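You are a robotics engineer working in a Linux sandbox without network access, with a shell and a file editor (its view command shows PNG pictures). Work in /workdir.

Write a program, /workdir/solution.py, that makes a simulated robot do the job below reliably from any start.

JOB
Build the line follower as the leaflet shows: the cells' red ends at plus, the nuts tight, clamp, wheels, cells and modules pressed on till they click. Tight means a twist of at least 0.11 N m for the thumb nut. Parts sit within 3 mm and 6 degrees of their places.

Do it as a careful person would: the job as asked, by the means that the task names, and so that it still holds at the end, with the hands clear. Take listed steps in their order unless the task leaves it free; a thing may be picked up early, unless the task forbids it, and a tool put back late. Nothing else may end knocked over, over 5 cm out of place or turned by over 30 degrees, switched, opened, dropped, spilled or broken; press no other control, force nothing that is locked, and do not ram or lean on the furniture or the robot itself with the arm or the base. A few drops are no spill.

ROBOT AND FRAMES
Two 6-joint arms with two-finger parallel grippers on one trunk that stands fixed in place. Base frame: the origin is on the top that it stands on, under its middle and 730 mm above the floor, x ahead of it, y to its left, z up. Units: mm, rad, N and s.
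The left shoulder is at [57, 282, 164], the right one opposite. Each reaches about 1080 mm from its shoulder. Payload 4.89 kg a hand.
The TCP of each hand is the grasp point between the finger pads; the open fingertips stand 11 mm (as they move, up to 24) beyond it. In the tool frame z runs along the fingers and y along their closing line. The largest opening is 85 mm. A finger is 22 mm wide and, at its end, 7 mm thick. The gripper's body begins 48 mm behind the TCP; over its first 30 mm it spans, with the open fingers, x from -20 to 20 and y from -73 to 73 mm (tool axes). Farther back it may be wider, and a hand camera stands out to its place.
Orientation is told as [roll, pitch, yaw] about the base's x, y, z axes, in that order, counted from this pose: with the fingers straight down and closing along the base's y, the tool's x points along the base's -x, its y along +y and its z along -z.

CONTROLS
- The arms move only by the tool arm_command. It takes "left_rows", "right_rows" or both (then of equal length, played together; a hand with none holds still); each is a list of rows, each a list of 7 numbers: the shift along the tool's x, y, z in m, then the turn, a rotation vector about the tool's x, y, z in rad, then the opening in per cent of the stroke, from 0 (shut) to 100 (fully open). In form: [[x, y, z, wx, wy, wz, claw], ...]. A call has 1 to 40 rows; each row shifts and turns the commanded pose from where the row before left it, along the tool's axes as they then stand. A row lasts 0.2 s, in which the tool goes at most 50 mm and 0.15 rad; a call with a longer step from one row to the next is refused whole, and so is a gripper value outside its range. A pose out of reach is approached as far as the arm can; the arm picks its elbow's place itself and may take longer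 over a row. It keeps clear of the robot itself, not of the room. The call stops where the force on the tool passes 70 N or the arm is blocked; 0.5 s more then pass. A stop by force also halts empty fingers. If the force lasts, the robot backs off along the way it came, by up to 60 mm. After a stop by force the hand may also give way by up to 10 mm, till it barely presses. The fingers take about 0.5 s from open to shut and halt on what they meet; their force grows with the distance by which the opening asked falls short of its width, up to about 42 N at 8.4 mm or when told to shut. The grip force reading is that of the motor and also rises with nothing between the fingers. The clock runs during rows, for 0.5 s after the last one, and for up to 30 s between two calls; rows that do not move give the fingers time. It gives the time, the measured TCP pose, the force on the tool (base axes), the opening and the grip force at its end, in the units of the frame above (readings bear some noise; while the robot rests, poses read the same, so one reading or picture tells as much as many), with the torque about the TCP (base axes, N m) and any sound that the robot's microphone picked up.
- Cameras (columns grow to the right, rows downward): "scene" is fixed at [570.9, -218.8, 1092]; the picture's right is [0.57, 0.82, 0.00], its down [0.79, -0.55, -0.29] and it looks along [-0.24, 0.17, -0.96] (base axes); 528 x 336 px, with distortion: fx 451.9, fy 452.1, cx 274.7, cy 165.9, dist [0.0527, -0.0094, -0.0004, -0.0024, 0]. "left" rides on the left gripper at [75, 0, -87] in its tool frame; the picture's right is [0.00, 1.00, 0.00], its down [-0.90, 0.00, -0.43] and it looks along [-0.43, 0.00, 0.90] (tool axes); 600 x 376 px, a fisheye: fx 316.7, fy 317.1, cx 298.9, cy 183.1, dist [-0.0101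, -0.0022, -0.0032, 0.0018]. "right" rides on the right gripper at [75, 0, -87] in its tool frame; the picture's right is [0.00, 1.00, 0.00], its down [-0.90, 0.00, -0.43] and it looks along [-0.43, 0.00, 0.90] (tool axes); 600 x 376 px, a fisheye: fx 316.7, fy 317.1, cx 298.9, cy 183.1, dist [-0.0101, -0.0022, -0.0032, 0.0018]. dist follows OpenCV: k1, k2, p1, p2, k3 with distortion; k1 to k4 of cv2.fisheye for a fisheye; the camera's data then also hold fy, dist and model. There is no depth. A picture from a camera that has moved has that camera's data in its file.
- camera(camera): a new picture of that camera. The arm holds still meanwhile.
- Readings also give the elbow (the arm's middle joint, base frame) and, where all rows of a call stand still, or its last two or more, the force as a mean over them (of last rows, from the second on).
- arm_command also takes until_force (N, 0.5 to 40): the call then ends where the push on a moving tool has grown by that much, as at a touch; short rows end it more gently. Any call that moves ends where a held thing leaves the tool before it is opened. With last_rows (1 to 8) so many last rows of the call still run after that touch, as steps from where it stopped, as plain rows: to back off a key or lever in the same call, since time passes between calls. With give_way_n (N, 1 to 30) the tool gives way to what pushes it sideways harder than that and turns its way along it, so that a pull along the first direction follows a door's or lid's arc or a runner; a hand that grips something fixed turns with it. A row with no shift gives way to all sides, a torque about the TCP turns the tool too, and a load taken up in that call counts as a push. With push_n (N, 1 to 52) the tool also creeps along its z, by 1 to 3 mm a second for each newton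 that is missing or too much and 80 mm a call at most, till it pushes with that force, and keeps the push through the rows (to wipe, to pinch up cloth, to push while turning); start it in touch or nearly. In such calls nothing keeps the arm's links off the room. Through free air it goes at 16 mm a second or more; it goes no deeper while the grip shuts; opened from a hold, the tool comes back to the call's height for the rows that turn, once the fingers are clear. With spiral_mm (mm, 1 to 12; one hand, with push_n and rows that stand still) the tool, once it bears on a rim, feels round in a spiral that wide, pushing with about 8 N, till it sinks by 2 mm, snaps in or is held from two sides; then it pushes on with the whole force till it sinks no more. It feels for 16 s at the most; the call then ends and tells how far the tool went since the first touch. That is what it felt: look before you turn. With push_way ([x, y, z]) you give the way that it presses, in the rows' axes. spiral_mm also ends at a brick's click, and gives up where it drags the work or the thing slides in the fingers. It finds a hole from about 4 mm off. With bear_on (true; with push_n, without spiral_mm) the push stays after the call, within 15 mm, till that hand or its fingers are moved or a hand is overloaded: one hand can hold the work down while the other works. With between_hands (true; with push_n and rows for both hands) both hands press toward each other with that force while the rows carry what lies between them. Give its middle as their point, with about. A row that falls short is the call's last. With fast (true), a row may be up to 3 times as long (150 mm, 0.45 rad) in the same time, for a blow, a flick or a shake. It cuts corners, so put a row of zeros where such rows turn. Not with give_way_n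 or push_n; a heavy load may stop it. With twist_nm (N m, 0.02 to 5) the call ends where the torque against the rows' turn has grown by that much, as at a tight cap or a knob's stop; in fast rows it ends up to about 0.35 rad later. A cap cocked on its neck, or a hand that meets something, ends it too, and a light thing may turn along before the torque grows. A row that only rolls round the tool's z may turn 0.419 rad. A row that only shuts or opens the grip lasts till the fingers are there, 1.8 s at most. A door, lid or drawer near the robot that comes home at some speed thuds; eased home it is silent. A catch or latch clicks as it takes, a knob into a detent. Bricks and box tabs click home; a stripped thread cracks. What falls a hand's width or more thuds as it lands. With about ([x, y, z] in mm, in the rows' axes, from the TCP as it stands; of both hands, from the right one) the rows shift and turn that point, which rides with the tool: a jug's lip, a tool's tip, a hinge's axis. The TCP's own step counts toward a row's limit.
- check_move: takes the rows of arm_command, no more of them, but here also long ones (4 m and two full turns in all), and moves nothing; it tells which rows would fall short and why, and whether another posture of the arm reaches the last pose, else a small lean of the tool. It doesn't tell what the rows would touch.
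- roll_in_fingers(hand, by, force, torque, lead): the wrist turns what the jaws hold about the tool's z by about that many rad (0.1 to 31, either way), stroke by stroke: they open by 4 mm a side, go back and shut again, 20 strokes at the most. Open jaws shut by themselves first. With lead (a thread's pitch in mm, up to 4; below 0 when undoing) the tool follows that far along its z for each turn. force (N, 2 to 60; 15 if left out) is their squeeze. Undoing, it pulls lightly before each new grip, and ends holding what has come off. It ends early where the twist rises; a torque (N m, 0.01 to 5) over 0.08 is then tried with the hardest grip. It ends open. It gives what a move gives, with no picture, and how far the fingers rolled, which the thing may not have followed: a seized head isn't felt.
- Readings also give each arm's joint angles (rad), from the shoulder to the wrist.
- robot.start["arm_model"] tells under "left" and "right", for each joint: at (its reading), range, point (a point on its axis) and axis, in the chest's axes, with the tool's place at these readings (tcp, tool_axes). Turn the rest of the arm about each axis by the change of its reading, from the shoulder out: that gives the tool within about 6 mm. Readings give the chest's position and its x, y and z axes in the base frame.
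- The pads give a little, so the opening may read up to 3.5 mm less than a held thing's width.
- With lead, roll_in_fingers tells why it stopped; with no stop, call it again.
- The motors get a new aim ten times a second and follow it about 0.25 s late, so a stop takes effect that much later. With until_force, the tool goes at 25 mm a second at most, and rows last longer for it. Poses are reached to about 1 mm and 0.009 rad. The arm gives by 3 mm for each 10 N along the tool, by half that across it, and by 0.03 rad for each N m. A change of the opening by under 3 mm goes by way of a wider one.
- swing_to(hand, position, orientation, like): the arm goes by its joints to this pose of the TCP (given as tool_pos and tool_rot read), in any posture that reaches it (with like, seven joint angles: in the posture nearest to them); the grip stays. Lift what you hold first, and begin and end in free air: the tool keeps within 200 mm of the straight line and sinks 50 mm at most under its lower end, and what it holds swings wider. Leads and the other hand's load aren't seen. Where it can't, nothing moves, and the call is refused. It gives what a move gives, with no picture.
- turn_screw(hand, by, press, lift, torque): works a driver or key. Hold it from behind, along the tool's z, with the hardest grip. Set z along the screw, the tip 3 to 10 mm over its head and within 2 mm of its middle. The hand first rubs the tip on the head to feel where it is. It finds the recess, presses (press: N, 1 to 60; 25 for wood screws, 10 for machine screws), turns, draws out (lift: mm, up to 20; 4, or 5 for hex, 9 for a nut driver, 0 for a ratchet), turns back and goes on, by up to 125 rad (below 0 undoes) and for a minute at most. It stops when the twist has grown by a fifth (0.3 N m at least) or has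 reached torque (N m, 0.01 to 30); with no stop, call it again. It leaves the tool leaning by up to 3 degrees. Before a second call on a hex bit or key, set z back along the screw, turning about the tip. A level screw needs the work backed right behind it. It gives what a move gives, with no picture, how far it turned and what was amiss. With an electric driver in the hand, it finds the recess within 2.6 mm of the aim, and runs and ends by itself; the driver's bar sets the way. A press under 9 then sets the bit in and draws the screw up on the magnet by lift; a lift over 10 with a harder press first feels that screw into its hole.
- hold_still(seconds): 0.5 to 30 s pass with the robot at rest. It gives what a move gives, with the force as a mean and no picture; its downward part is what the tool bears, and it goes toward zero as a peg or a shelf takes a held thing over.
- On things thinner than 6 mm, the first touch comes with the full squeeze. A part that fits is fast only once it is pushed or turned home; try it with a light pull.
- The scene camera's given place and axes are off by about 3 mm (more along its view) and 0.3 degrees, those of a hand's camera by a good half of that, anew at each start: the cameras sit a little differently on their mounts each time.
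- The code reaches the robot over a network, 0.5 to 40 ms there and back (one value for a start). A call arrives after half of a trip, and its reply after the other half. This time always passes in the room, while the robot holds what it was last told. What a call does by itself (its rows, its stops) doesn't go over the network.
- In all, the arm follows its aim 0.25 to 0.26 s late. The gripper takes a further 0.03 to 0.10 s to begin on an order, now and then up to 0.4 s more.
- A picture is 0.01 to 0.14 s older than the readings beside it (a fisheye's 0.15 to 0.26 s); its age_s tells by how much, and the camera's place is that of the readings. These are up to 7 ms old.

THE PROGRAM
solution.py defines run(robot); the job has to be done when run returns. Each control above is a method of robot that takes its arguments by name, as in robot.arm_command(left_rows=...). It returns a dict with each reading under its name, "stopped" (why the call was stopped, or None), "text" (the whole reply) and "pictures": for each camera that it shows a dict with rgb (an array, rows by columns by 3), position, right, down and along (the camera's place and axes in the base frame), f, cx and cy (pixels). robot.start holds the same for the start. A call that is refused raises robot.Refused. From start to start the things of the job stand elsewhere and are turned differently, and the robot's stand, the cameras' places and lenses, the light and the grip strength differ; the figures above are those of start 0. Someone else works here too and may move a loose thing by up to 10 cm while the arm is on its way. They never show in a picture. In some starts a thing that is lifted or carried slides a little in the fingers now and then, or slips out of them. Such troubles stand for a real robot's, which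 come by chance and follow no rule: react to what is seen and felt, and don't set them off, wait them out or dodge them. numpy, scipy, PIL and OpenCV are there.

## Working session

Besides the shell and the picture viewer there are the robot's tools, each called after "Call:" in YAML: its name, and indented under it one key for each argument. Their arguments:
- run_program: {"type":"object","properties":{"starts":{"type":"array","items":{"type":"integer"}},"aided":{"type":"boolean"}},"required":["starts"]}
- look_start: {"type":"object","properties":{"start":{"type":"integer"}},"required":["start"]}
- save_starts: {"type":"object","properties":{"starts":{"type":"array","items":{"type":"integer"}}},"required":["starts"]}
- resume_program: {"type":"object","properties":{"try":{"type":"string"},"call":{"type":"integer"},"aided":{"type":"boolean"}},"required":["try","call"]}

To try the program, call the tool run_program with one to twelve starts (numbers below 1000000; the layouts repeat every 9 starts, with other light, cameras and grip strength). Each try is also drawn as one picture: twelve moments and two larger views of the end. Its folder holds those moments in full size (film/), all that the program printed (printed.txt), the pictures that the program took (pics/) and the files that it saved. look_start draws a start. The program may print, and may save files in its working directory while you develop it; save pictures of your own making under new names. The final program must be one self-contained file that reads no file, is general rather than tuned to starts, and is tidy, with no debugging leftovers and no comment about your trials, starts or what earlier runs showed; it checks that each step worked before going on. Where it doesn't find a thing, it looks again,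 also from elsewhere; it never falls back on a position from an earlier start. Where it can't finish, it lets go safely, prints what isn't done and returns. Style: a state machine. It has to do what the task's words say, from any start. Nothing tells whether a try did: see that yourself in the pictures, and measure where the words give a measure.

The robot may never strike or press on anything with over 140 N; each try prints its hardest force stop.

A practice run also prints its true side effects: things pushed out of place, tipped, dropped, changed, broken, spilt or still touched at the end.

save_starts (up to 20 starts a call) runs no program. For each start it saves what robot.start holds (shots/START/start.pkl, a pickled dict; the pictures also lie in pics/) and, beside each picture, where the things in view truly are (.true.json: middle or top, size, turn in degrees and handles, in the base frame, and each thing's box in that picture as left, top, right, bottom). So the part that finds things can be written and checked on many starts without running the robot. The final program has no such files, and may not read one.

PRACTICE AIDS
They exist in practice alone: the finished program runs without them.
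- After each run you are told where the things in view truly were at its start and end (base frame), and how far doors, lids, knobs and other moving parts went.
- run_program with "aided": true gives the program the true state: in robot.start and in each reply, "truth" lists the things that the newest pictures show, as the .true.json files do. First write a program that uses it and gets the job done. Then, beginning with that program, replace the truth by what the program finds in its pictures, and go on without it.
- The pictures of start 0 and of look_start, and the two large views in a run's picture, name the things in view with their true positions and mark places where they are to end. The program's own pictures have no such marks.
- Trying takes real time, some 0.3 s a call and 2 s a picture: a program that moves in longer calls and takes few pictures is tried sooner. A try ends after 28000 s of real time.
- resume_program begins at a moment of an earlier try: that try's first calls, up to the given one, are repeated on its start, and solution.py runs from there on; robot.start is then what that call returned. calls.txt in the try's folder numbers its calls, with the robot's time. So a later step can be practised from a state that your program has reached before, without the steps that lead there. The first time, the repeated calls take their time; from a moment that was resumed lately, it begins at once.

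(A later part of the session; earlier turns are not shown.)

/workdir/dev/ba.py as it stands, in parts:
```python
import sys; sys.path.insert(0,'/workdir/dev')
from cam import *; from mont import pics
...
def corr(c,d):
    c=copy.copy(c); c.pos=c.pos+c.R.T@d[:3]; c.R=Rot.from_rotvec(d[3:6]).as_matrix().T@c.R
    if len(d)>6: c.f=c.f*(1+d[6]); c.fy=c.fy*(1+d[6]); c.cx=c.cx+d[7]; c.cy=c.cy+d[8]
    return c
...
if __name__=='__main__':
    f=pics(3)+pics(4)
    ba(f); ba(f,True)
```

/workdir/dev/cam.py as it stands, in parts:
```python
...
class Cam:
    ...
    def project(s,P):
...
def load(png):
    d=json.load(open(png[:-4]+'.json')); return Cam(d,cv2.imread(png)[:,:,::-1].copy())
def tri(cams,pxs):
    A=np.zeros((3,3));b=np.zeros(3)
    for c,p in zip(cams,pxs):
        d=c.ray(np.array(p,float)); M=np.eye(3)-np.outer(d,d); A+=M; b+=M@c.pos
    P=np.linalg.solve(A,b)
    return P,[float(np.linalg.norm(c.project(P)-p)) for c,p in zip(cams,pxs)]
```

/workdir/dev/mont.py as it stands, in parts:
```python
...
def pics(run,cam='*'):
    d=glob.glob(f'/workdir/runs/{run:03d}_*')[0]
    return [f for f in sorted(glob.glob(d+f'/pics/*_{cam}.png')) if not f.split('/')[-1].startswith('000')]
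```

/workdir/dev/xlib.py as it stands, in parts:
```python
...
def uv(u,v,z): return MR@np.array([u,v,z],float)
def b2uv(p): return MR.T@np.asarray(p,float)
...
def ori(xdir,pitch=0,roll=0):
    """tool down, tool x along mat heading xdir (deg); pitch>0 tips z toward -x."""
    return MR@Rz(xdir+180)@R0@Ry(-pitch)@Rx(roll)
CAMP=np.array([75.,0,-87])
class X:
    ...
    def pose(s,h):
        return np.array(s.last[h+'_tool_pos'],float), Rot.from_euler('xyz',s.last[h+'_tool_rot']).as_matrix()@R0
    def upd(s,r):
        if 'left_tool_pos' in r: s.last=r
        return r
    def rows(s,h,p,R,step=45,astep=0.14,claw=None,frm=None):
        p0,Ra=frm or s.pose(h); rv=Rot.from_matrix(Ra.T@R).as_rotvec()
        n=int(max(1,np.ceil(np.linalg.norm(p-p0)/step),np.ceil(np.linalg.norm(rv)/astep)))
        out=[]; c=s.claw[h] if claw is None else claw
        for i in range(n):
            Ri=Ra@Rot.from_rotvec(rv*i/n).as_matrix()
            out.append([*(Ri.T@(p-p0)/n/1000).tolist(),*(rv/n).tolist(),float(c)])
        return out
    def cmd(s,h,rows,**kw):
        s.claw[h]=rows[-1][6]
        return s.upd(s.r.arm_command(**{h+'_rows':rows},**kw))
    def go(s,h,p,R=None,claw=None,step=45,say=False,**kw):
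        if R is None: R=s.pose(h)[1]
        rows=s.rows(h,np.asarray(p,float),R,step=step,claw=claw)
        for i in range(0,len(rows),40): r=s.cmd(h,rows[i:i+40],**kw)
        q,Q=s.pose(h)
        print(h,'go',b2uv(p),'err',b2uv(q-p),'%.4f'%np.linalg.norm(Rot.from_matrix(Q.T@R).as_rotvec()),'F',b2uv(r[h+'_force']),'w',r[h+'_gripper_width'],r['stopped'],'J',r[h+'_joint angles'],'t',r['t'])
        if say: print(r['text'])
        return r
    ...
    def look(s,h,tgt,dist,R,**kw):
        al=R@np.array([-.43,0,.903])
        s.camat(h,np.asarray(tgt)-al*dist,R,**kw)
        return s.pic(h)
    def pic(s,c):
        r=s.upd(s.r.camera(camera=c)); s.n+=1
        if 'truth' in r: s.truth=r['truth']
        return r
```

```bash
cd /workdir; python3 - <<'EOF'
s=open('dev/xlib.py').read()
s=s.replace("""s.n=0
""","""s.n=0
        s.aim={h:s.pose(h) for h in s.claw}; s.f=open('log.txt','w')
    def log(s,*a): print(*a,file=s.f,flush=True)
    def sync(s,h): s.aim[h]=s.pose(h)
""",1)
s=s.replace("frm or s.pose(h)","frm or s.aim[h]")
s=s.replace("""        return s.upd(s.r.arm_command(**{h+'_rows':rows},**kw))
""","""        r=s.upd(s.r.arm_command(**{h+'_rows':rows},**kw))
        p,R=s.aim[h]
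        for w in rows: p=p+R@np.array(w[:3])*1000; R=R@Rot.from_rotvec(w[3:6]).as_matrix()
        s.aim[h]=(p,R)
        if r['stopped'] or 'push_n' in kw or 'give_way_n' in kw: s.sync(h)
        return r
""")
s=s.replace("if R is None: R=s.pose(h)[1]","if R is None: R=s.aim[h][1]")
s=s.replace("say=False,**kw","say=False,still=0,**kw").replace("        for i in range(0,len(rows),40)","        rows+=[[0,0,0,0,0,0,rows[-1][6]]]*still\n        for i in range(0,len(rows),40)")
s=s.replace("print(h,'go'","s.log(h,'go'").replace("if say: print(r['text'])","if say: s.log(r['text'])")
s=s.replace("al*dist,R,**kw","al*dist,R,still=3,**kw")
open('dev/xlib.py','w').write(s)
EOF
cat > solution.py <<'EOF'
import sys; sys.path.insert(0,'/workdir/dev')
from xlib import *
def run(robot):
    x=X(robot)
    h='right'
    x.go(h,uv(260,-500,280),ori(180,0))
    x.go('left',uv(600,-100,400),None)
    R=ori(180,0); P=uv(220,-260,150)
    def rep(tag):
        p,Q=x.pose(h); P,R=x.aim[h]; x.log('   ',tag,x.last['t'],R.T@(p-P),Rot.from_matrix(R.T@Q).as_rotvec()*1000,x.last[h+'_joint angles'])
    Z=[0,0,0,0,0,0,100]
    x.go(h,P,R,still=2); rep('end')
    for d in [0.3]*10+[-.3]*10:
        x.cmd(h,[[0,d/1000,0,0,0,0,100],Z]); rep('dy %.1f'%d)
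    for d in [2]*10+[-2]*10:
        x.cmd(h,[[0,0,0,0,0,d/1000,100],Z]); rep('wz %.1f'%d)
    rng=np.random.default_rng(0)
    for k in range(8):
        P=uv(220,-260,150)+rng.uniform(-40,40,3); R=ori(180+rng.uniform(-20,20),0)
        x.go(h,P,R,still=2); rep('move')
        x.cmd(h,[[0,0,-.01,0,0,0,100],[0,0,.01,0,0,0,100],Z,Z]); rep('updown')
        x.cmd(h,[[0,0,-.01,0,0,0,100],[0,0,.01,0,0,0,100],Z,Z]); rep('updown')
        x.cmd(h,[[0,0,.002,0,0,0,100]]*5+[Z,Z]); rep('down')
    def L(name,t,d,xd,pitch):
        r=x.look(h,uv(*t),d,ori(xd,pitch)); x.log('   PIC',name,x.n)
    for xd in (180,-90,90):
        x.go(h,uv(220,-260,200),ori(xd if xd!=90 else 180,0))
        if xd==90:
            x.go(h,uv(220,-260,200),ori(90,0))
        for v in (-190,-245,-300):
            L('ch',(220,v,30),170,xd,0)
        L('ch',(220,-245,30),190,xd,-25)
        if xd!=90:
          for v in (-190,-300):
            L('ch',(220,v,30),170,xd,25)
EOF
```

```text
(no output)
```

Call:
run_program:
  starts: [0]
  aided: true

```text
start 0: the program ran to its end; ended at 130 s after 111 calls; force stops 0; side effects: none; picture: runs/006_start0/film.png
truly, at the start (base frame, mm): drive motor middle [203.0, -171.0, 20.0], turned 135.0 degrees; drive motor middle [482.0, 108.0, 20.0], turned 135.0 degrees; top deck middle [81.0, -209.0, 17.0], turned 45.0 degrees; deck pillar middle [173.0, -350.0, 27.0], turned 45.0 degrees; deck pillar middle [210.0, -313.0, 27.0], turned 45.0 degrees; deck pillar middle [247.0, -276.0, 27.0], turned 45.0 degrees; deck pillar middle [284.0, -240.0, 27.0], turned 45.0 degrees; motor clamp middle [468.0, 281.0, 14.0], turned 45.0 degrees; drive wheel middle [125.0, -100.0, 37.0], turned 135.0 degrees; drive wheel middle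 [411.0, 186.0, 37.0], turned 135.0 degrees; robot cell middle [508.0, 242.0, 18.0], turned 45.0 degrees; robot cell middle [547.0, 203.0, 18.0], turned -135.0 degrees; line sensor middle [336.0, -187.0, 15.0], turned 45.0 degrees; thumb nut middle [562.0, 18.0, 16.0], turned 45.0 degrees; thumb nut middle [599.0, 54.0, 16.0], turned 45.0 degrees; thumb nut middle [636.0, 91.0, 16.0], turned 45.0 degrees
truly, at the end (base frame, mm): drive motor middle [203.0, -171.0, 20.0], turned 135.0 degrees; drive motor middle [482.0, 108.0, 20.0], turned 135.0 degrees; top deck middle [81.0, -209.0, 17.0], turned 45.0 degrees; deck pillar middle [173.0, -350.0, 27.0], turned 45.0 degrees; deck pillar middle [210.0, -313.0, 27.0], turned 45.0 degrees; deck pillar middle [247.0, -276.0, 27.0], turned 45.0 degrees; motor clamp middle [468.0, 281.0, 14.0], turned 45.0 degrees; drive wheel middle [125.0, -100.0, 37.0], turned 135.0 degrees; drive wheel middle [411.0, 186.0, 37.0], turned 135.0 degrees; robot cell middle [508.0, 242.0, 18.0], turned 45.0 degrees; robot cell middle [547.0, 203.0, 18.0], turned -135.0 degrees; line sensor middle [336.0, -187.0, 15.0], turned 45.0 degrees; thumb nut middle [562.0, 18.0, 16.0], turned 45.0 degrees; thumb nut middle [599.0, 54.0, 16.0], turned 45.0 degrees; thumb nut middle [636.0, 91.0, 16.0], turned 45.0 degrees; thumb nut middle [672.0, 128.0, 16.0], turned 45.0 degrees
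```

```bash
cd /workdir; ls runs/006*; grep -v ' go ' runs/006*/log.txt | grep -v PIC | cut -c1-150
```

```text
calls.txt
film
film.png
log.txt
pics
printed.txt
solution.py
    end 5.7 [-1.04  1.06  0.5 ] [ 0.   0.  -0.6] [0.672, 0.056, 0.0, 2.04, 2.098, 1.571, -0.113]
    dy 0.3 6.6 [-0.97  0.55  0.4 ] [ 0.   0.  -1.6] [0.672, 0.056, 0.0, 2.04, 2.098, 1.571, -0.115]
    dy 0.3 7.5 [-0.97  0.25  0.4 ] [ 0.   0.  -1.6] [0.672, 0.056, 0.0, 2.04, 2.098, 1.571, -0.115]
    dy 0.3 8.4 [-0.97 -0.05  0.4 ] [ 0.   0.  -1.6] [0.672, 0.056, 0.0, 2.04, 2.098, 1.571, -0.115]
    dy 0.3 9.4 [0.23 0.71 0.4 ] [-0.  -2.  -1.6] [0.674, 0.054, 0.0, 2.044, 2.098, 1.571, -0.113]
    dy 0.3 10.3 [0.23 0.41 0.5 ] [ 0.   0.  -1.6] [0.674, 0.054, 0.0, 2.042, 2.098, 1.571, -0.113]
    dy 0.3 11.2 [0.23 0.11 0.5 ] [ 0.   0.  -1.6] [0.674, 0.054, 0.0, 2.042, 2.098, 1.571, -0.113]
    dy 0.3 12.2 [ 0.23 -0.19  0.5 ] [ 0.   0.  -1.6] [0.674, 0.054, 0.0, 2.042, 2.098, 1.571, -0.113]
    dy 0.3 13.1 [ 0.66  0.35 -0.5 ] [-0.  -2.  -1.6] [0.675, 0.052, 0.0, 2.042, 2.094, 1.571, -0.112]
    dy 0.3 14.0 [ 0.66  0.05 -0.5 ] [ 0.   0.  -1.6] [0.675, 0.052, 0.0, 2.042, 2.094, 1.571, -0.112]
    dy 0.3 14.9 [ 0.66 -0.25 -0.5 ] [ 0.   0.  -1.6] [0.675, 0.052, 0.0, 2.042, 2.094, 1.571, -0.112]
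    dy -0.3 15.8 [-0.48  0.34 -0.7 ] [ 0.   0.  -1.6] [0.675, 0.056, 0.0, 2.039, 2.094, 1.571, -0.11]
    dy -0.3 16.8 [-0.48  0.64 -0.7 ] [-0.  -2.  -1.6] [0.675, 0.056, 0.0, 2.039, 2.094, 1.571, -0.11]
    dy -0.3 17.7 [-0.19  0.23 -0.5 ] [ 0.  -2.   0.4] [0.674, 0.054, 0.0, 2.04, 2.096, 1.571, -0.112]
    dy -0.3 18.6 [-0.12  0.46 -0.5 ] [ 0.   0.  -1.6] [0.674, 0.054, 0.0, 2.04, 2.096, 1.571, -0.112]
    dy -0.3 19.6 [-0.12  0.76 -0.5 ] [-0.  -2.  -1.6] [0.674, 0.054, 0.0, 2.04, 2.096, 1.571, -0.112]
    dy -0.3 20.5 [-0.12  0.35 -0.4 ] [0.  0.  0.4] [0.672, 0.054, 0.0, 2.04, 2.096, 1.571, -0.113]
    dy -0.3 21.4 [-0.12  0.65 -0.4 ] [0.  0.  0.4] [0.672, 0.054, 0.0, 2.04, 2.096, 1.571, -0.113]
    dy -0.3 22.3 [-0.12  0.95 -0.4 ] [ 0.   0.  -1.6] [0.672, 0.054, 0.0, 2.04, 2.096, 1.571, -0.113]
    dy -0.3 23.3 [-0.55 -0.16 -0.4 ] [0.  0.  0.4] [0.67, 0.054, 0.0, 2.04, 2.096, 1.571, -0.117]
    dy -0.3 24.2 [-0.48  0.21 -0.4 ] [ 0.   0.  -1.6] [0.67, 0.054, 0.0, 2.04, 2.096, 1.571, -0.117]
    wz 2.0 25.1 [-0.55  0.14 -0.4 ] [ 0.   0.  -2.6] [0.67, 0.054, 0.0, 2.04, 2.096, 1.571, -0.117]
    wz 2.0 26.0 [-0.55  0.14 -0.4 ] [ 0.   0.  -4.6] [0.67, 0.054, 0.0, 2.04, 2.096, 1.571, -0.117]
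    wz 2.0 27.0 [-0.47  0.21 -0.4 ] [0.  0.  1.4] [0.67, 0.054, 0.0, 2.04, 2.096, 1.571, -0.108]
    wz 2.0 27.9 [-0.55  0.14 -0.4 ] [-0.  -2.  -0.6] [0.67, 0.054, 0.0, 2.04, 2.096, 1.571, -0.108]
    wz 2.0 28.8 [-0.47  0.21 -0.4 ] [ 0.   0.  -2.6] [0.67, 0.054, 0.0, 2.04, 2.096, 1.571, -0.108]
    wz 2.0 29.7 [-0.47  0.21 -0.4 ] [-0.  -2.  -4.6] [0.67, 0.054, 0.0, 2.04, 2.096, 1.571, -0.108]
    wz 2.0 30.7 [-0.54  0.15 -0.4 ] [-0.01 -2.   -6.6 ] [0.67, 0.054, 0.0, 2.04, 2.096, 1.571, -0.108]
    wz 2.0 31.6 [-0.54  0.15 -0.4 ] [-0.  -2.  -0.6] [0.67, 0.054, 0.0, 2.04, 2.096, 1.571, -0.099]
    wz 2.0 32.5 [-0.54  0.15 -0.4 ] [-0.  -2.  -2.6] [0.67, 0.054, 0.0, 2.04, 2.096, 1.571, -0.099]
    wz 2.0 33.5 [-0.54  0.15 -0.4 ] [-0.  -2.  -4.6] [0.67, 0.054, 0.0, 2.04, 2.096, 1.571, -0.099]
    wz -2.0 34.4 [-0.54  0.15 -0.4 ] [-0.  -2.  -2.6] [0.67, 0.054, 0.0, 2.04, 2.096, 1.571, -0.099]
    wz -2.0 35.3 [-0.54  0.15 -0.4 ] [-0.  -2.  -0.6] [0.67, 0.054, 0.0, 2.04, 2.096, 1.571, -0.099]
    wz -2.0 36.2 [-0.47  0.22 -0.4 ] [ 0.  -2.   1.4] [0.67, 0.054, 0.0, 2.04, 2.096, 1.571, -0.099]
    wz -2.0 37.2 [-0.54  0.14 -0.4 ] [ 0.  -2.   3.4] [0.67, 0.054, 0.0, 2.04, 2.096, 1.571, -0.099]
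    wz -2.0 38.1 [-0.55  0.14 -0.4 ] [-0.  -2.  -3.6] [0.67, 0.054, 0.0, 2.04, 2.096, 1.571, -0.108]
    wz -2.0 39.0 [-0.55  0.14 -0.4 ] [-0.  -2.  -1.6] [0.67, 0.054, 0.0, 2.04, 2.096, 1.571, -0.108]
    wz -2.0 39.9 [-0.47  0.21 -0.4 ] [ 0.  -2.   0.4] [0.67, 0.054, 0.0, 2.04, 2.096, 1.571, -0.108]
    wz -2.0 40.9 [-0.55  0.14 -0.4 ] [ 0.  -2.   2.4] [0.67, 0.054, 0.0, 2.04, 2.096, 1.571, -0.108]
    wz -2.0 41.8 [-0.55  0.14 -0.3 ] [-0.  -2.  -3.6] [0.67, 0.054, 0.0, 2.04, 2.096, 1.571, -0.117]
    wz -2.0 42.7 [ 0.09  0.07 -0.3 ] [-0.  -2.  -1.6] [0.67, 0.052, 0.0, 2.042, 2.096, 1.571, -0.117]
    move 44.2 [-0.08 -0.15 -0.52] [-2.    3.   -2.13] [0.621, 0.089, 0.0, 2.114, 2.197, 1.569, 0.171]
    updown 45.6 [-0.08 -0.15 -0.32] [-2.    3.   -2.13] [0.621, 0.089, 0.0, 2.114, 2.199, 1.569, 0.171]
    updown 46.9 [ 0.37 -0.15 -0.02] [-2.    3.   -2.13] [0.621, 0.089, 0.0, 2.115, 2.201, 1.569, 0.169]
    down 48.8 [ 0.28 -0.2  -0.22] [-2.    3.   -2.13] [0.621, 0.105, 0.0, 2.128, 2.229, 1.569, 0.169]
    move 50.6 [0.18 0.7  0.03] [ 3.   -0.   -0.38] [0.693, 0.14, 0.0, 1.922, 2.061, 1.574, -0.253]
    updown 51.9 [ 0.56  0.55 -1.37] [ 3.   -0.   -0.38] [0.693, 0.138, 0.0, 1.92, 2.058, 1.574, -0.253]
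    updown 53.2 [ 0.2  -0.3  -0.57] [ 3.   -0.   -0.38] [0.691, 0.138, 0.0, 1.92, 2.059, 1.574, -0.255]
    down 55.1 [-0.54 -0.13 -0.57] [ 3.   -0.   -0.38] [0.691, 0.152, 0.0, 1.934, 2.086, 1.574, -0.255]
    move 56.9 [ 0.14 -0.07 -0.03] [-2.   -1.   -1.76] [0.719, 0.094, 0.0, 1.925, 2.021, 1.569, 0.279]
    updown 58.2 [ 0.05 -0.11 -0.73] [-2.   -2.   -2.76] [0.719, 0.093, 0.0, 1.925, 2.019, 1.569, 0.279]
    updown 59.5 [ 0.14 -0.07 -0.53] [-2.   -2.   -2.76] [0.719, 0.093, 0.0, 1.925, 2.021, 1.569, 0.279]
    down 61.5 [ 0.06  0.11 -0.33] [-2.   -2.   -2.76] [0.719, 0.105, 0.0, 1.941, 2.047, 1.569, 0.279]
    move 62.8 [-0.27  0.06 -0.73] [ 0.   -2.    1.96] [0.565, 0.002, 0.0, 2.04, 2.044, 1.571, 0.009]
    updown 64.1 [ 0.42 -0.1  -1.13] [ 0.   -2.    1.96] [0.565, 0.0, 0.0, 2.042, 2.042, 1.571, 0.009]
    updown 65.4 [ 0.42 -0.1  -0.33] [ 0.   -2.    1.96] [0.565, 0.0, 0.0, 2.042, 2.046, 1.571, 0.009]
    down 67.4 [ 0.23  0.02 -0.53] [ 0.   -2.    1.96] [0.565, 0.012, 0.0, 2.058, 2.072, 1.571, 0.009]
    move 68.7 [ 0.4  -0.49  0.08] [2.   2.   0.42] [0.637, 0.122, 0.0, 2.014, 2.135, 1.573, -0.094]
    updown 70.0 [ 0.62 -0.29 -0.62] [2.   1.   2.42] [0.637, 0.12, 0.0, 2.012, 2.133, 1.573, -0.093]
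    updown 71.4 [ 0.69 -0.23 -1.12] [2.   1.   2.42] [0.637, 0.12, 0.0, 2.012, 2.131, 1.573, -0.093]
    down 73.3 [-0.21  0.03 -0.82] [2.   1.   2.42] [0.637, 0.136, 0.0, 2.025, 2.159, 1.573, -0.093]
    move 74.6 [-0.2   0.13 -0.75] [ 2.01 -4.    3.16] [0.668, -0.08, 0.0, 2.133, 2.056, 1.571, -0.216]
    updown 75.9 [ 0.    0.23 -1.15] [ 0.01 -4.    3.16] [0.668, -0.08, 0.0, 2.133, 2.054, 1.571, -0.216]
    updown 77.3 [ 0.06  0.3  -0.45] [ 0.01 -4.    3.16] [0.668, -0.08, 0.0, 2.135, 2.058, 1.571, -0.216]
    down 79.2 [-0.28  0.2  -0.65] [ 0.01 -4.    3.16] [0.67, -0.068, 0.0, 2.15, 2.086, 1.571, -0.216]
    move 80.5 [ 0.52 -0.09 -0.12] [-0.    1.    1.08] [0.641, 0.002, 0.0, 1.981, 1.981, 1.571, -0.48]
    updown 81.9 [ 0.65  0.18 -0.92] [-0.    1.    1.08] [0.641, 0.0, 0.0, 1.981, 1.979, 1.571, -0.48]
    updown 83.2 [ 0.52  0.13 -0.22] [-0.    1.    1.08] [0.641, 0.002, 0.0, 1.981, 1.981, 1.571, -0.48]
    down 85.1 [ 0.56 -0.   -0.32] [-0.    1.    1.08] [0.641, 0.012, 0.0, 1.998, 2.009, 1.571, -0.48]
    move 86.6 [-0.2   0.16 -0.32] [ 0.   -4.    0.85] [0.67, 0.077, 0.0, 1.972, 2.054, 1.571, -0.037]
    updown 88.0 [-0.13  0.08 -0.82] [ 0.   -4.    0.85] [0.67, 0.077, 0.0, 1.972, 2.053, 1.571, -0.037]
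    updown 89.3 [ 0.1   1.2  -0.92] [ 0.   -4.    0.85] [0.672, 0.077, 0.0, 1.972, 2.053, 1.571, -0.035]
    down 91.2 [-0.3   0.59 -0.92] [ 0.   -4.    0.85] [0.67, 0.089, 0.0, 1.986, 2.079, 1.571, -0.037]
```

```bash
cd /workdir; export OMP_NUM_THREADS=1; sed -i 's/f=pics(3)+pics(4)/f=pics(6)/' dev/ba.py; time python3 dev/ba.py; cat runs/006*/pics/$(ls runs/006*/pics | tail -2 | head -1)
```

```text
2005 med before 0.358359137814721 after 0.22158317165064134 [0.328 0.078 0.637] [-2.209  1.298 -2.552] []
sd [0.039 0.058 0.094 0.239 0.166 0.212]
2005 med before 0.358359137814721 after 0.22133319068841123 [ 0.311 -0.075  0.467] [-1.055  1.067 -2.698] [ 0.001 -0.099 -0.502]
sd [0.033 0.076 0.167 0.665 1.131 0.226 0.    0.34  0.242]
{"position": [326.2, -16.2, 220.9], "right": [0.7062, 0.708, -0.0011], "down": [0.708, -0.7062, 0.0072], "along": [0.0043, -0.0059, -1.0], "f": 316.7, "cx": 298.9, "cy": 183.1, "fy": 317.1, "dist": [-0.0101, -0.0022, -0.0032, 0.0018], "model": "fisheye", "age_s": 0.18}
real	0m21.441s
user	0m19.558s
sys	0m1.499s
```

```bash
cd /workdir; cat > dev/ortho.py <<'EOF'
import sys; sys.path.insert(0,'/workdir/dev')
from ba import *
D0=np.array([0.328,0.078,0.637,-2.209e-3,1.298e-3,-2.552e-3])
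MR=Rot.from_euler('z',45,degrees=True).as_matrix()
def ld(f,d=D0):
    c=corr(load(f),d); c.pos=MR.T@c.pos; c.R=c.R@MR; return c
def ortho(c,axis,val,ar,br,sc=8,tick=10,gam=0.7):
    a=np.arange(ar[0],ar[1],1/sc); b=np.arange(br[1],br[0],-1/sc); A,B=np.meshgrid(a,b); V=np.full_like(A,val)
    P=np.stack({'z':[A,B,V],'u':[V,A,B],'v':[A,V,B]}[axis],-1)
    px=c.project(P).astype(np.float32)
    im=cv2.remap(c.rgb[:,:,::-1],px[...,0],px[...,1],cv2.INTER_CUBIC)
    im=((im/255.)**gam*255).astype(np.uint8)
    for x in np.arange(np.ceil(ar[0]/tick)*tick,ar[1],tick):
        X=int(round((x-ar[0])*sc)); cv2.putText(im,'%d'%x,(X-12,12),0,0.38,(0,255,255),1)
        for y in np.arange(np.ceil(br[0]/tick)*tick,br[1],tick):
            Y=int(round((br[1]-y)*sc)); cv2.drawMarker(im,(X,Y),(0,255,255),0,5,1)
    for y in np.arange(np.ceil(br[0]/tick)*tick,br[1],tick):
        Y=int(round((br[1]-y)*sc)); cv2.putText(im,'%d'%y,(0,Y+4),0,0.38,(0,255,255),1)
    return im
EOF
python3 -c "
import sys; sys.path.insert(0,'dev')
from ortho import *
p=pics(6); C=[ld(f) for f in p]
# rough triangulation from montage coordinates (1.4x) of equivalent views
def T(name,*a):
    P,e=tri([C[i] for i,_,_ in a],[np.array([(x%840)/1.4,(y%526.4)/1.4]) for _,x,y in a]); print(name,P.round(1),np.round(e,1))
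T('front+u corner',(8,294,660),(9,1162,568),(11,1115,1215))
T('rear-u corner',(6,525,317),(7,1350,406),(1,1475,144))
T('stud front +u',(7,1120,60),(8,298,788),(2,362,930))
T('stud rear -u',(6,518,362),(0,493,213),(1,1505,213))
T('post',(6,384,222),(0,349,319),(3,1330,808),(9,1232,860))
"

```

```text
front+u corner [ 264.4 -344.8   29.4] [3.7 1.4 2.4]
rear-u corner [ 173.3 -161.6   31.2] [1.  0.6 0.8]
stud front +u [ 252.  -318.2   77.4] [3.2 2.6 1.7]
stud rear -u [ 186.5 -169.4   71.9] [2.5 3.5 0.6]
post [ 229.1 -214.8   59.6] [1.4 5.6 6.2 1.2]
```

```bash
cd /workdir; python3 -c "
import sys; sys.path.insert(0,'dev')
from ortho import *
p=pics(6); C=[ld(f) for f in p]
print([c.pos.round(0) for c in C])
cv2.imwrite('v/a.png',np.hstack([ortho(C[i],'z',30,(165,275),(-360,-145),5) for i in (3,9,15)]))
"

```

```text
[array([ 147., -189.,  185.]), array([ 147., -244.,  185.]), array([ 147., -300.,  184.]), array([ 218., -245.,  221.]), array([  88., -188.,  140.]), array([  87., -299.,  141.]), array([ 219., -262.,  183.]), array([ 219., -316.,  184.]), array([ 219., -372.,  183.]), array([ 219., -245.,  220.]), array([ 219., -319.,  139.]), array([ 219., -429.,  139.]), array([ 220., -115.,  184.]), array([ 219., -170.,  184.]), array([ 219., -225.,  183.]), array([ 220., -242.,  220.])]
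```

View /workdir/v/a.png

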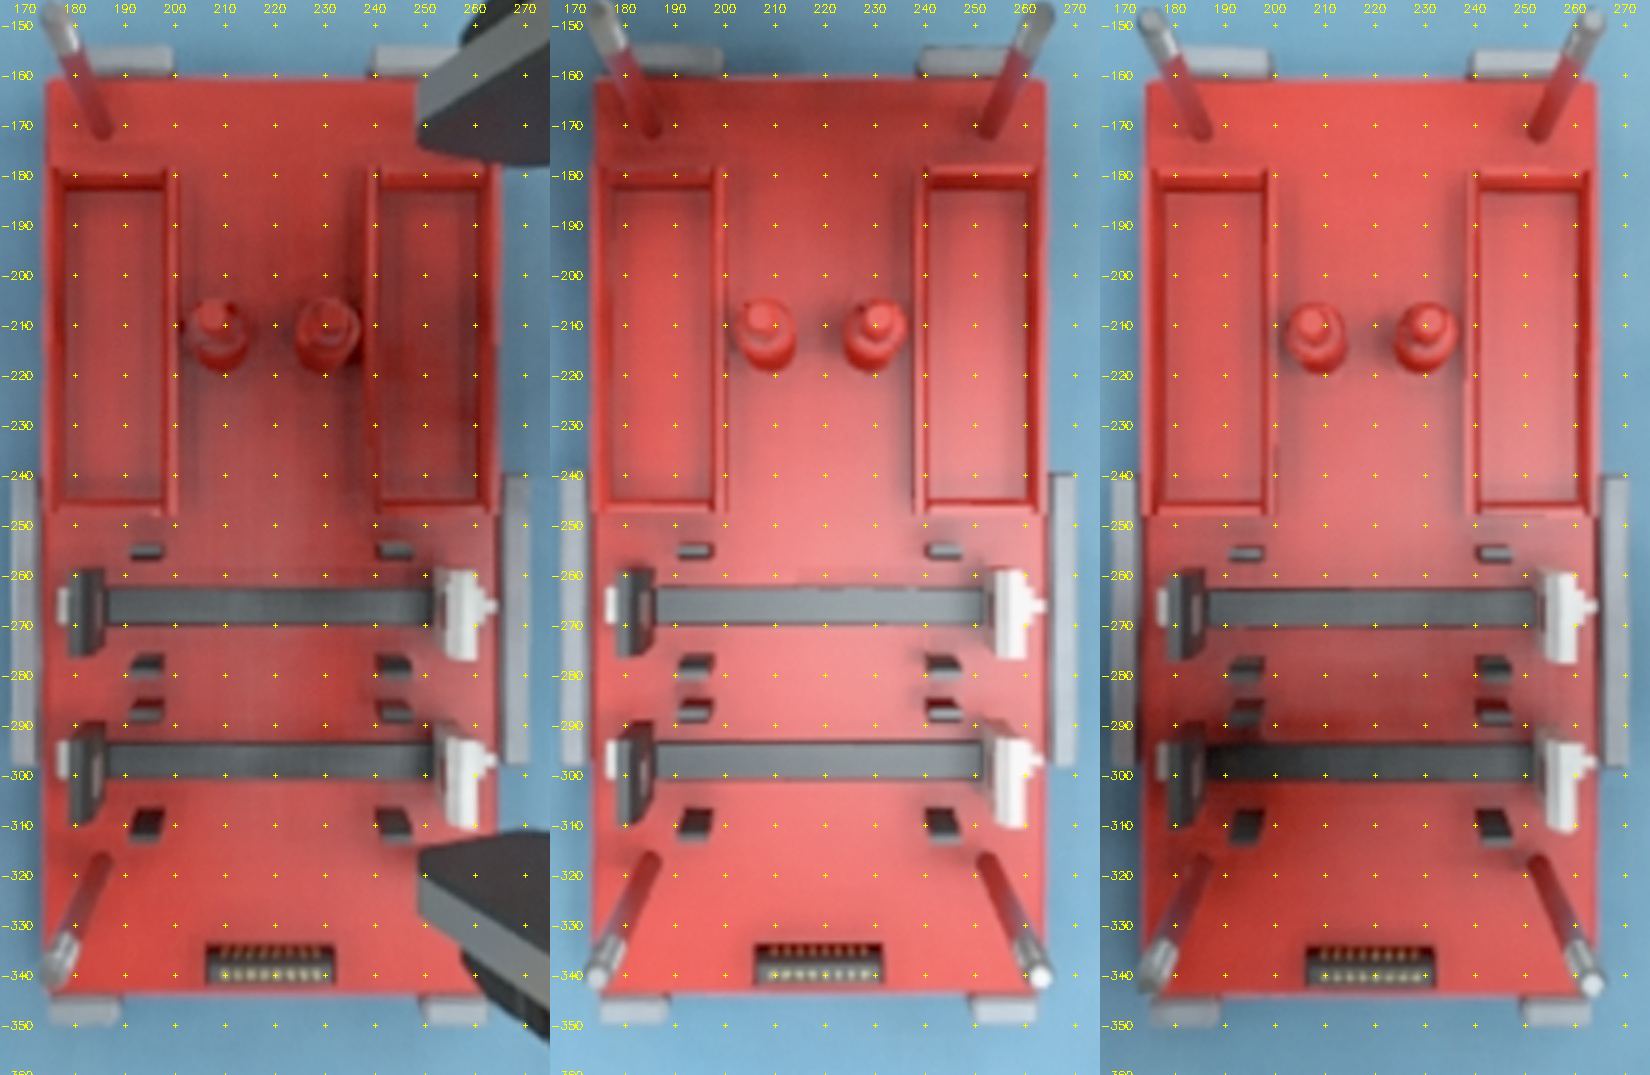

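```bash
cd /workdir; cat > solution.py <<'EOF'
import sys; sys.path.insert(0,'/workdir/dev')
from xlib import *
def run(robot):
    x=X(robot)
    h='right'
    x.go(h,uv(260,-500,280),ori(180,0))
    x.go('left',uv(700,-50,400),None)
    def L(name,t,d,xd,pitch):
        R=ori(xd,pitch); al=R@np.array([-.43,0,.903]); p=uv(*t)-al*d-R@CAMP
        q=x.aim[h][0].copy(); q[2]=130; x.go(h,q); q=p.copy(); q[2]=130; x.go(h,q,R)
        r=x.look(h,uv(*t),d,R); x.log('   PIC',name,x.n)
    T=dict([('deck',(10,-205,17)),('deckF',(10,-260,17)),('deckB',(10,-150,17)),('pillar',(131,-370,35)),('sensor',(205,-370,15)),('motorR',(123,-264,20)),('wheelR',(118,-159,45)),('us',(435,-372,25)),('drv',(510,-330,18)),('nut',(510,-385,16)),('ctl',(630,-315,15)),('cell',(630,-243,18)),('clamp',(630,-132,14))])
    for xd,pitch in ((180,15),(-90,15),(90,10)):
        x.go(h,uv(320,-300,200),ori(180,0)); x.go(h,uv(320,-300,200),ori(xd,0))
        for n,t in T.items():
            if xd==90 and n in ('deckB','clamp','wheelR'): continue
            L(n,t,145,xd,pitch)
        x.go(h,x.aim[h][0]+[-50,-50,100])
    x.go(h,uv(320,-300,200),ori(180,0))
    for c in (100,80,60,45,30,20,10,0):
        x.go(h,uv(220,-230,100),ori(90,0),claw=c,still=5); x.pic(h); x.log('   PIC claw',c,x.n)
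EOF
```

```text
(no output)
```

Call:
run_program:
  starts: [2]
  aided: true

```text
start 2: the program ran to its end; ended at 184 s after 172 calls; force stops 0; side effects: lf leaflet is still touched; picture: runs/007_start2/film.png
truly, at the start (base frame, mm): drive motor middle [274.0, -100.0, 20.0], turned 135.0 degrees; drive motor middle [553.0, 179.0, 20.0], turned 135.0 degrees; top deck middle [152.0, -138.0, 17.0], turned 45.0 degrees; deck pillar middle [244.0, -279.0, 27.0], turned 45.0 degrees; deck pillar middle [281.0, -243.0, 27.0], turned 45.0 degrees; deck pillar middle [317.0, -206.0, 27.0], turned 45.0 degrees; deck pillar middle [354.0, -169.0, 27.0], turned 45.0 degrees; motor clamp middle [539.0, 352.0, 14.0], turned 45.0 degrees; drive wheel middle [196.0, -30.0, 37.0], turned 135.0 degrees; drive wheel middle [482.0, 257.0, 37.0], turned 135.0 degrees; robot cell middle [578.0, 313.0, 18.0], turned 45.0 degrees; robot cell middle [617.0, 274.0, 18.0], turned -135.0 degrees; line sensor middle [407.0, -117.0, 15.0], turned 45.0 degrees; thumb nut middle [633.0, 88.0, 16.0], turned 45.0 degrees; thumb nut middle [670.0, 125.0, 16.0], turned 45.0 degrees; thumb nut middle [706.0, 162.0, 16.0], turned 45.0 degrees
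truly, at the end (base frame, mm): drive motor middle [274.0, -101.0, 20.0], turned 135.0 degrees; drive motor middle [553.0, 179.0, 20.0], turned 135.0 degrees; top deck middle [152.0, -138.0, 17.0], turned 45.0 degrees; deck pillar middle [244.0, -279.0, 27.0], turned 45.0 degrees; deck pillar middle [281.0, -243.0, 27.0], turned 45.0 degrees; deck pillar middle [318.0, -206.0, 27.0], turned 45.0 degrees; deck pillar middle [354.0, -169.0, 27.0], turned 45.0 degrees; motor clamp middle [539.0, 352.0, 14.0], turned 45.0 degrees; drive wheel middle [196.0, -30.0, 37.0], turned 135.0 degrees; drive wheel middle [482.0, 257.0, 37.0], turned 135.0 degrees; robot cell middle [578.0, 312.0, 18.0], turned 45.0 degrees; robot cell middle [617.0, 274.0, 18.0], turned -135.0 degrees; line sensor middle [407.0, -117.0, 15.0], turned 45.0 degrees; thumb nut middle [633.0, 88.0, 16.0], turned 45.0 degrees; thumb nut middle [670.0, 125.0, 16.0], turned 45.0 degrees; thumb nut middle [706.0, 162.0, 16.0], turned 45.0 degrees
```

View /workdir/runs/007_start2/film.png

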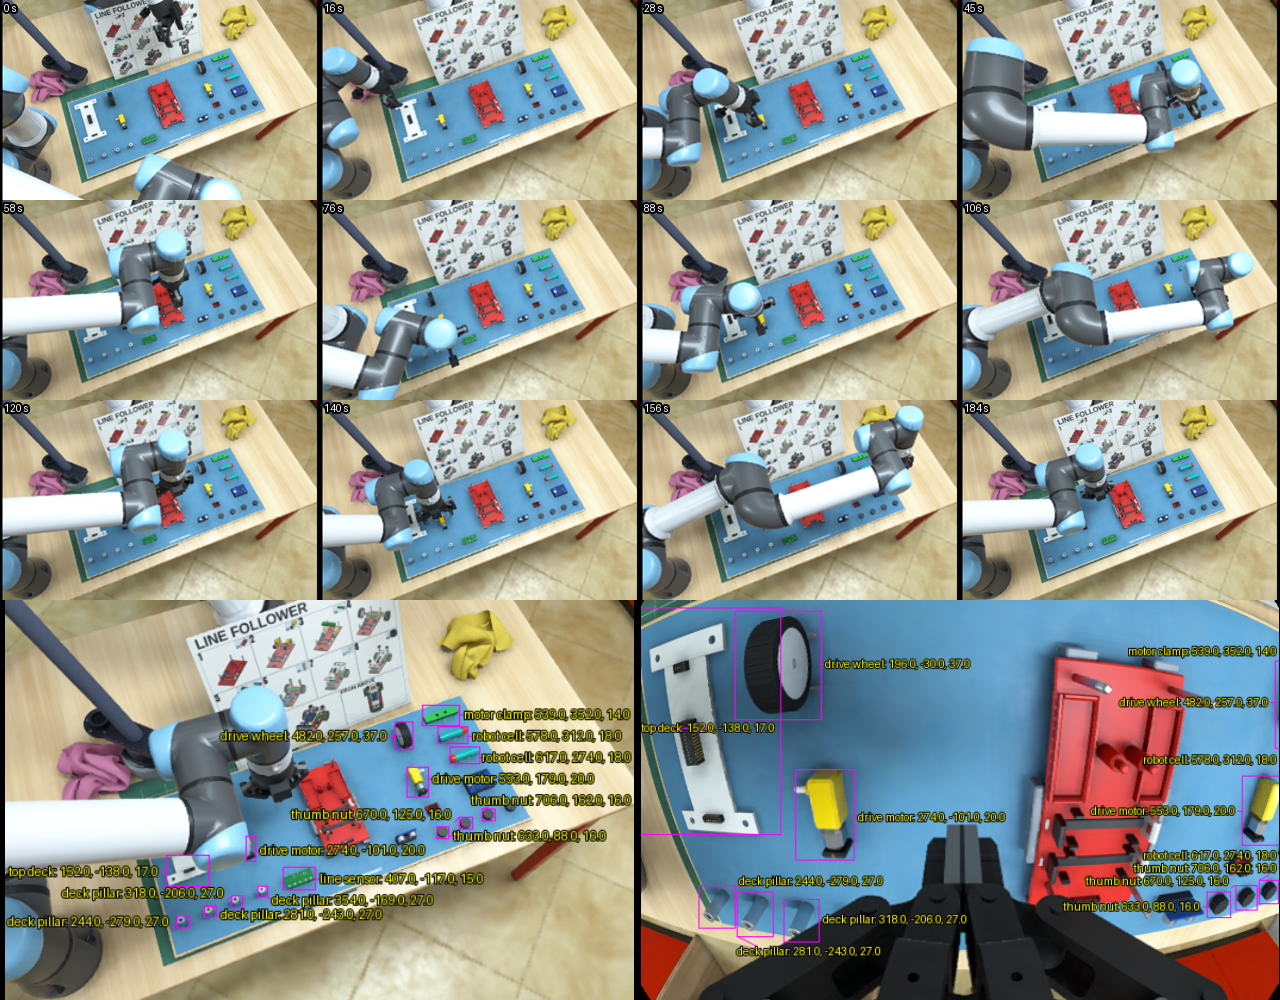

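```bash
cd /workdir; head -3 runs/007*/log.txt; grep -B1 PIC runs/007*/log.txt | grep -v '^--' | paste - - | sed 's/right go//; s/F \[[^]]*\]//; s/J \[[^]]*\]//' | cut -c1-130 | awk 'NR>=10 && NR<=14'; tail -2 runs/007*/log.txt
```

```text
right go [ 260. -500.  280.] err [-0.56 -0.28  0.4 ] 0.0042 F [ 0.85  0.42 -0.1 ] w 84.9 None J [0.232, 0.084, 0.0, 1.655, 1.74, 1.574, -0.552] t 1.9
left go [700. -50. 400.] err [-24.29  -5.15 -10.5 ] 0.0051 F [ 0.71 -0.42  0.4 ] w 85.3 stopped in row 8 (left hand): the arm was blocked; the commanded pose is now the measured one J [-0.536, -0.396, 0.0, 1.941, 1.908, 1.22, -0.473] t 4.2
right go [ 320. -300.  200.] err [-0.39 -0.38  0.2 ] 0.0014 F [-0.07  0.35 -0.1 ] w 84.9 None J [0.618, 0.218, 0.0, 1.709, 1.927, 1.571, -0.166] t 5.8
 [ 510.85 -385.     61.71] err [-0.46 -1.22 28.09] 0.0035  w 84.9 None  t 44.3	   PIC nut 10
 [ 630.85 -315.     60.71] err [ 0.25 -1.01 28.79] 0.0035  w 84.9 None  t 48.1	   PIC ctl 11
 [ 630.85 -243.     63.71] err [-1.17 -1.16 28.29] 0.0035  w 84.9 None  t 51.5	   PIC cell 12
 [ 630.85 -132.     59.71] err [-0.11 -0.65 29.19] 0.0035  w 84.9 None  t 55.2	   PIC clamp 13
 [  10.   -204.15   62.71] err [ 0.75  0.08 29.29] 0.0049  w 84.9 None  t 66.5	   PIC deck 14
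right go [ 220. -230.  100.] err [ 0.48 -0.94 27.7 ] 0.0041 F [ 1.13  0.57 -0.5 ] w 0.1 None J [0.733, 0.099, 0.0, 2.059, 2.161, 1.573, 1.515] t 184.2
   PIC claw 0 44
```

```bash
cd /workdir; grep -n "right go" runs/007*/log.txt | sed -n 2,9p | cut -c1-200; python3 - <<'EOF'
s=open('dev/xlib.py').read()
s=s.replace("""        if r['stopped'] or""","""        if r['text'].count('\\n')>20 or not r['text'].startswith('t:'): s.log('   TEXT',[l for l in r['text'].split('\\n') if not l.startswith(('left','right','chest','t:'))])
        if np.linalg.norm(p-s.pose(h)[0])>4 and np.linalg.norm(r[h+'_force'])<4: s.sync(h)
        if r['stopped'] or""")
open('dev/xlib.py','w').write(s)
EOF
cat > solution.py <<'EOF'
import sys; sys.path.insert(0,'/workdir/dev')
from xlib import *
def run(robot):
    x=X(robot)
    x.log(robot.start['left_joint angles'])
    h='right'
    x.go(h,uv(260,-500,280),ori(180,0))
    x.go(h,uv(220,-300,200),ori(180,0))
    def chk(h,p,R):
        p0,Ra=x.aim[h]
        r=robot.check_move(**{h+'_rows':[[*(Ra.T@(p-p0)/1000),*Rot.from_matrix(Ra.T@R).as_rotvec(),100]]})
        x.log(h,b2uv(p),{k:v for k,v in r.items() if k not in('truth','pictures')})
    for p in [(31,-370,30),(-21,-370,30),(-73,-370,30),(-125,-370,30),(-91,-205,15),(630,-132,14),(666,-385,14)]:
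        chk(h,uv(*p),ori(180,0))
    for p in [(31,-370,30),(-125,-370,30),(-91,-205,15),(630,-132,14),(666,-385,14)]:
        chk('left',uv(*p),ori(90,0))
    x.go('left',uv(430,-50,470),ori(135,0))
    x.go(h,uv(100,-200,300),ori(-90,45),still=3); x.pic(h)
    x.go(h,uv(50,-100,380),ori(-120,45),still=3); x.pic(h)
    x.go(h,uv(250,-150,420),ori(-90,35),still=3); x.pic(h)
    x.go(h,uv(90,-100,300),ori(-135,45),still=3); x.pic(h)
    x.go(h,uv(300,-400,400),ori(180,0),still=3)
    x.go('left',uv(500,-200,470),ori(90,0),still=3); x.pic('left')
    x.go('left',uv(480,-130,470),ori(0,0),still=3); x.pic('left')
    x.go('left',uv(480,-130,470),ori(-45,10),still=3); x.pic('left')
    x.go('left',uv(430,-50,470),ori(135,0))
    x.go(h,uv(100,-600,400),ori(90,30),still=3); x.pic(h)
    x.go(h,uv(-150,-700,400),ori(45,30),still=3); x.pic(h)
    x.pic('scene')
EOF
```

```text
3:right go [ 320. -300.  200.] err [-0.39 -0.38  0.2 ] 0.0014 F [-0.07  0.35 -0.1 ] w 84.9 None J [0.618, 0.218, 0.0, 1.709, 1.927, 1.571, -0.166] t 5.8
4:right go [ 320. -300.  200.] err [-0.53 -0.8   0.4 ] 0.0026 F [ 0.14  0.28 -0.4 ] w 84.9 None J [0.616, 0.218, 0.0, 1.71, 1.929, 1.569, -0.168] t 6.6
5:right go [ 320. -300.  130.] err [-0.6  -1.72 -0.4 ] 0.0024 F [-0.14  0.    0.  ] w 84.9 None J [0.616, 0.291, 0.0, 1.813, 2.103, 1.569, -0.169] t 7.5
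6:right go [  10.85 -205.    130.  ] err [ 0.25  0.15 -1.3 ] 0.0057 F [0.21 0.35 0.8 ] w 84.9 None J [0.789, -0.613, 0.0, 2.649, 2.304, 1.573, 0.007] t 9.8
7:right go [  10.85 -205.     62.71] err [-0.45  0.01  2.39] 0.0035 F [-0.14 -0.99 -0.5 ] w 84.9 None J [0.787, -0.401, 0.0, 2.777, 2.641, 1.573, 0.003] t 11.3
9:right go [  10.85 -205.    130.  ] err [-0.38 -0.2   3.  ] 0.0054 F [-1.06 -0.07 -0.4 ] w 84.9 None J [0.787, -0.625, 0.0, 2.641, 2.281, 1.571, 0.003] t 12.3
10:right go [  10.85 -260.    130.  ] err [-0.24  0.63  3.4 ] 0.0038 F [-0.42  0.42  0.1 ] w 84.9 None J [0.496, -0.777, 0.0, 2.674, 2.152, 1.494, -0.278] t 13.2
11:right go [  10.85 -260.     62.71] err [-0.03  0.85 28.19] 0.0018 F [-0.14  0.   -0.4 ] w 84.9 None J [0.501, -0.67, 0.0, 2.77, 2.353, 1.497, -0.274] t 14.1
```

Call:
run_program:
  starts: [0]
  aided: true

```text
start 0: the program ran to its end; ended at 29 s after 36 calls; force stops 0; side effects: none; picture: runs/008_start0/film.png
truly, at the start (base frame, mm): drive motor middle [203.0, -171.0, 20.0], turned 135.0 degrees; drive motor middle [482.0, 108.0, 20.0], turned 135.0 degrees; top deck middle [81.0, -209.0, 17.0], turned 45.0 degrees; deck pillar middle [173.0, -350.0, 27.0], turned 45.0 degrees; deck pillar middle [210.0, -313.0, 27.0], turned 45.0 degrees; deck pillar middle [247.0, -276.0, 27.0], turned 45.0 degrees; deck pillar middle [284.0, -240.0, 27.0], turned 45.0 degrees; motor clamp middle [468.0, 281.0, 14.0], turned 45.0 degrees; drive wheel middle [125.0, -100.0, 37.0], turned 135.0 degrees; drive wheel middle [411.0, 186.0, 37.0], turned 135.0 degrees; robot cell middle [508.0, 242.0, 18.0], turned 45.0 degrees; robot cell middle [547.0, 203.0, 18.0], turned -135.0 degrees; line sensor middle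 [336.0, -187.0, 15.0], turned 45.0 degrees; thumb nut middle [562.0, 18.0, 16.0], turned 45.0 degrees; thumb nut middle [599.0, 54.0, 16.0], turned 45.0 degrees; thumb nut middle [636.0, 91.0, 16.0], turned 45.0 degrees
truly, at the end (base frame, mm): drive motor middle [203.0, -171.0, 20.0], turned 135.0 degrees; drive motor middle [482.0, 108.0, 20.0], turned 135.0 degrees; top deck middle [81.0, -209.0, 17.0], turned 45.0 degrees; deck pillar middle [173.0, -350.0, 27.0], turned 45.0 degrees; deck pillar middle [210.0, -313.0, 27.0], turned 45.0 degrees; deck pillar middle [247.0, -276.0, 27.0], turned 45.0 degrees; deck pillar middle [284.0, -240.0, 27.0], turned 45.0 degrees; motor clamp middle [468.0, 281.0, 14.0], turned 45.0 degrees; drive wheel middle [125.0, -100.0, 37.0], turned 135.0 degrees; drive wheel middle [411.0, 186.0, 37.0], turned 135.0 degrees; robot cell middle [508.0, 242.0, 18.0], turned 45.0 degrees; robot cell middle [547.0, 203.0, 18.0], turned -135.0 degrees; line sensor middle [336.0, -187.0, 15.0], turned 45.0 degrees; thumb nut middle [562.0, 18.0, 16.0], turned 45.0 degrees; thumb nut middle [599.0, 54.0, 16.0], turned 45.0 degrees; thumb nut middle [636.0, 91.0, 16.0], turned 45.0 degrees
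```

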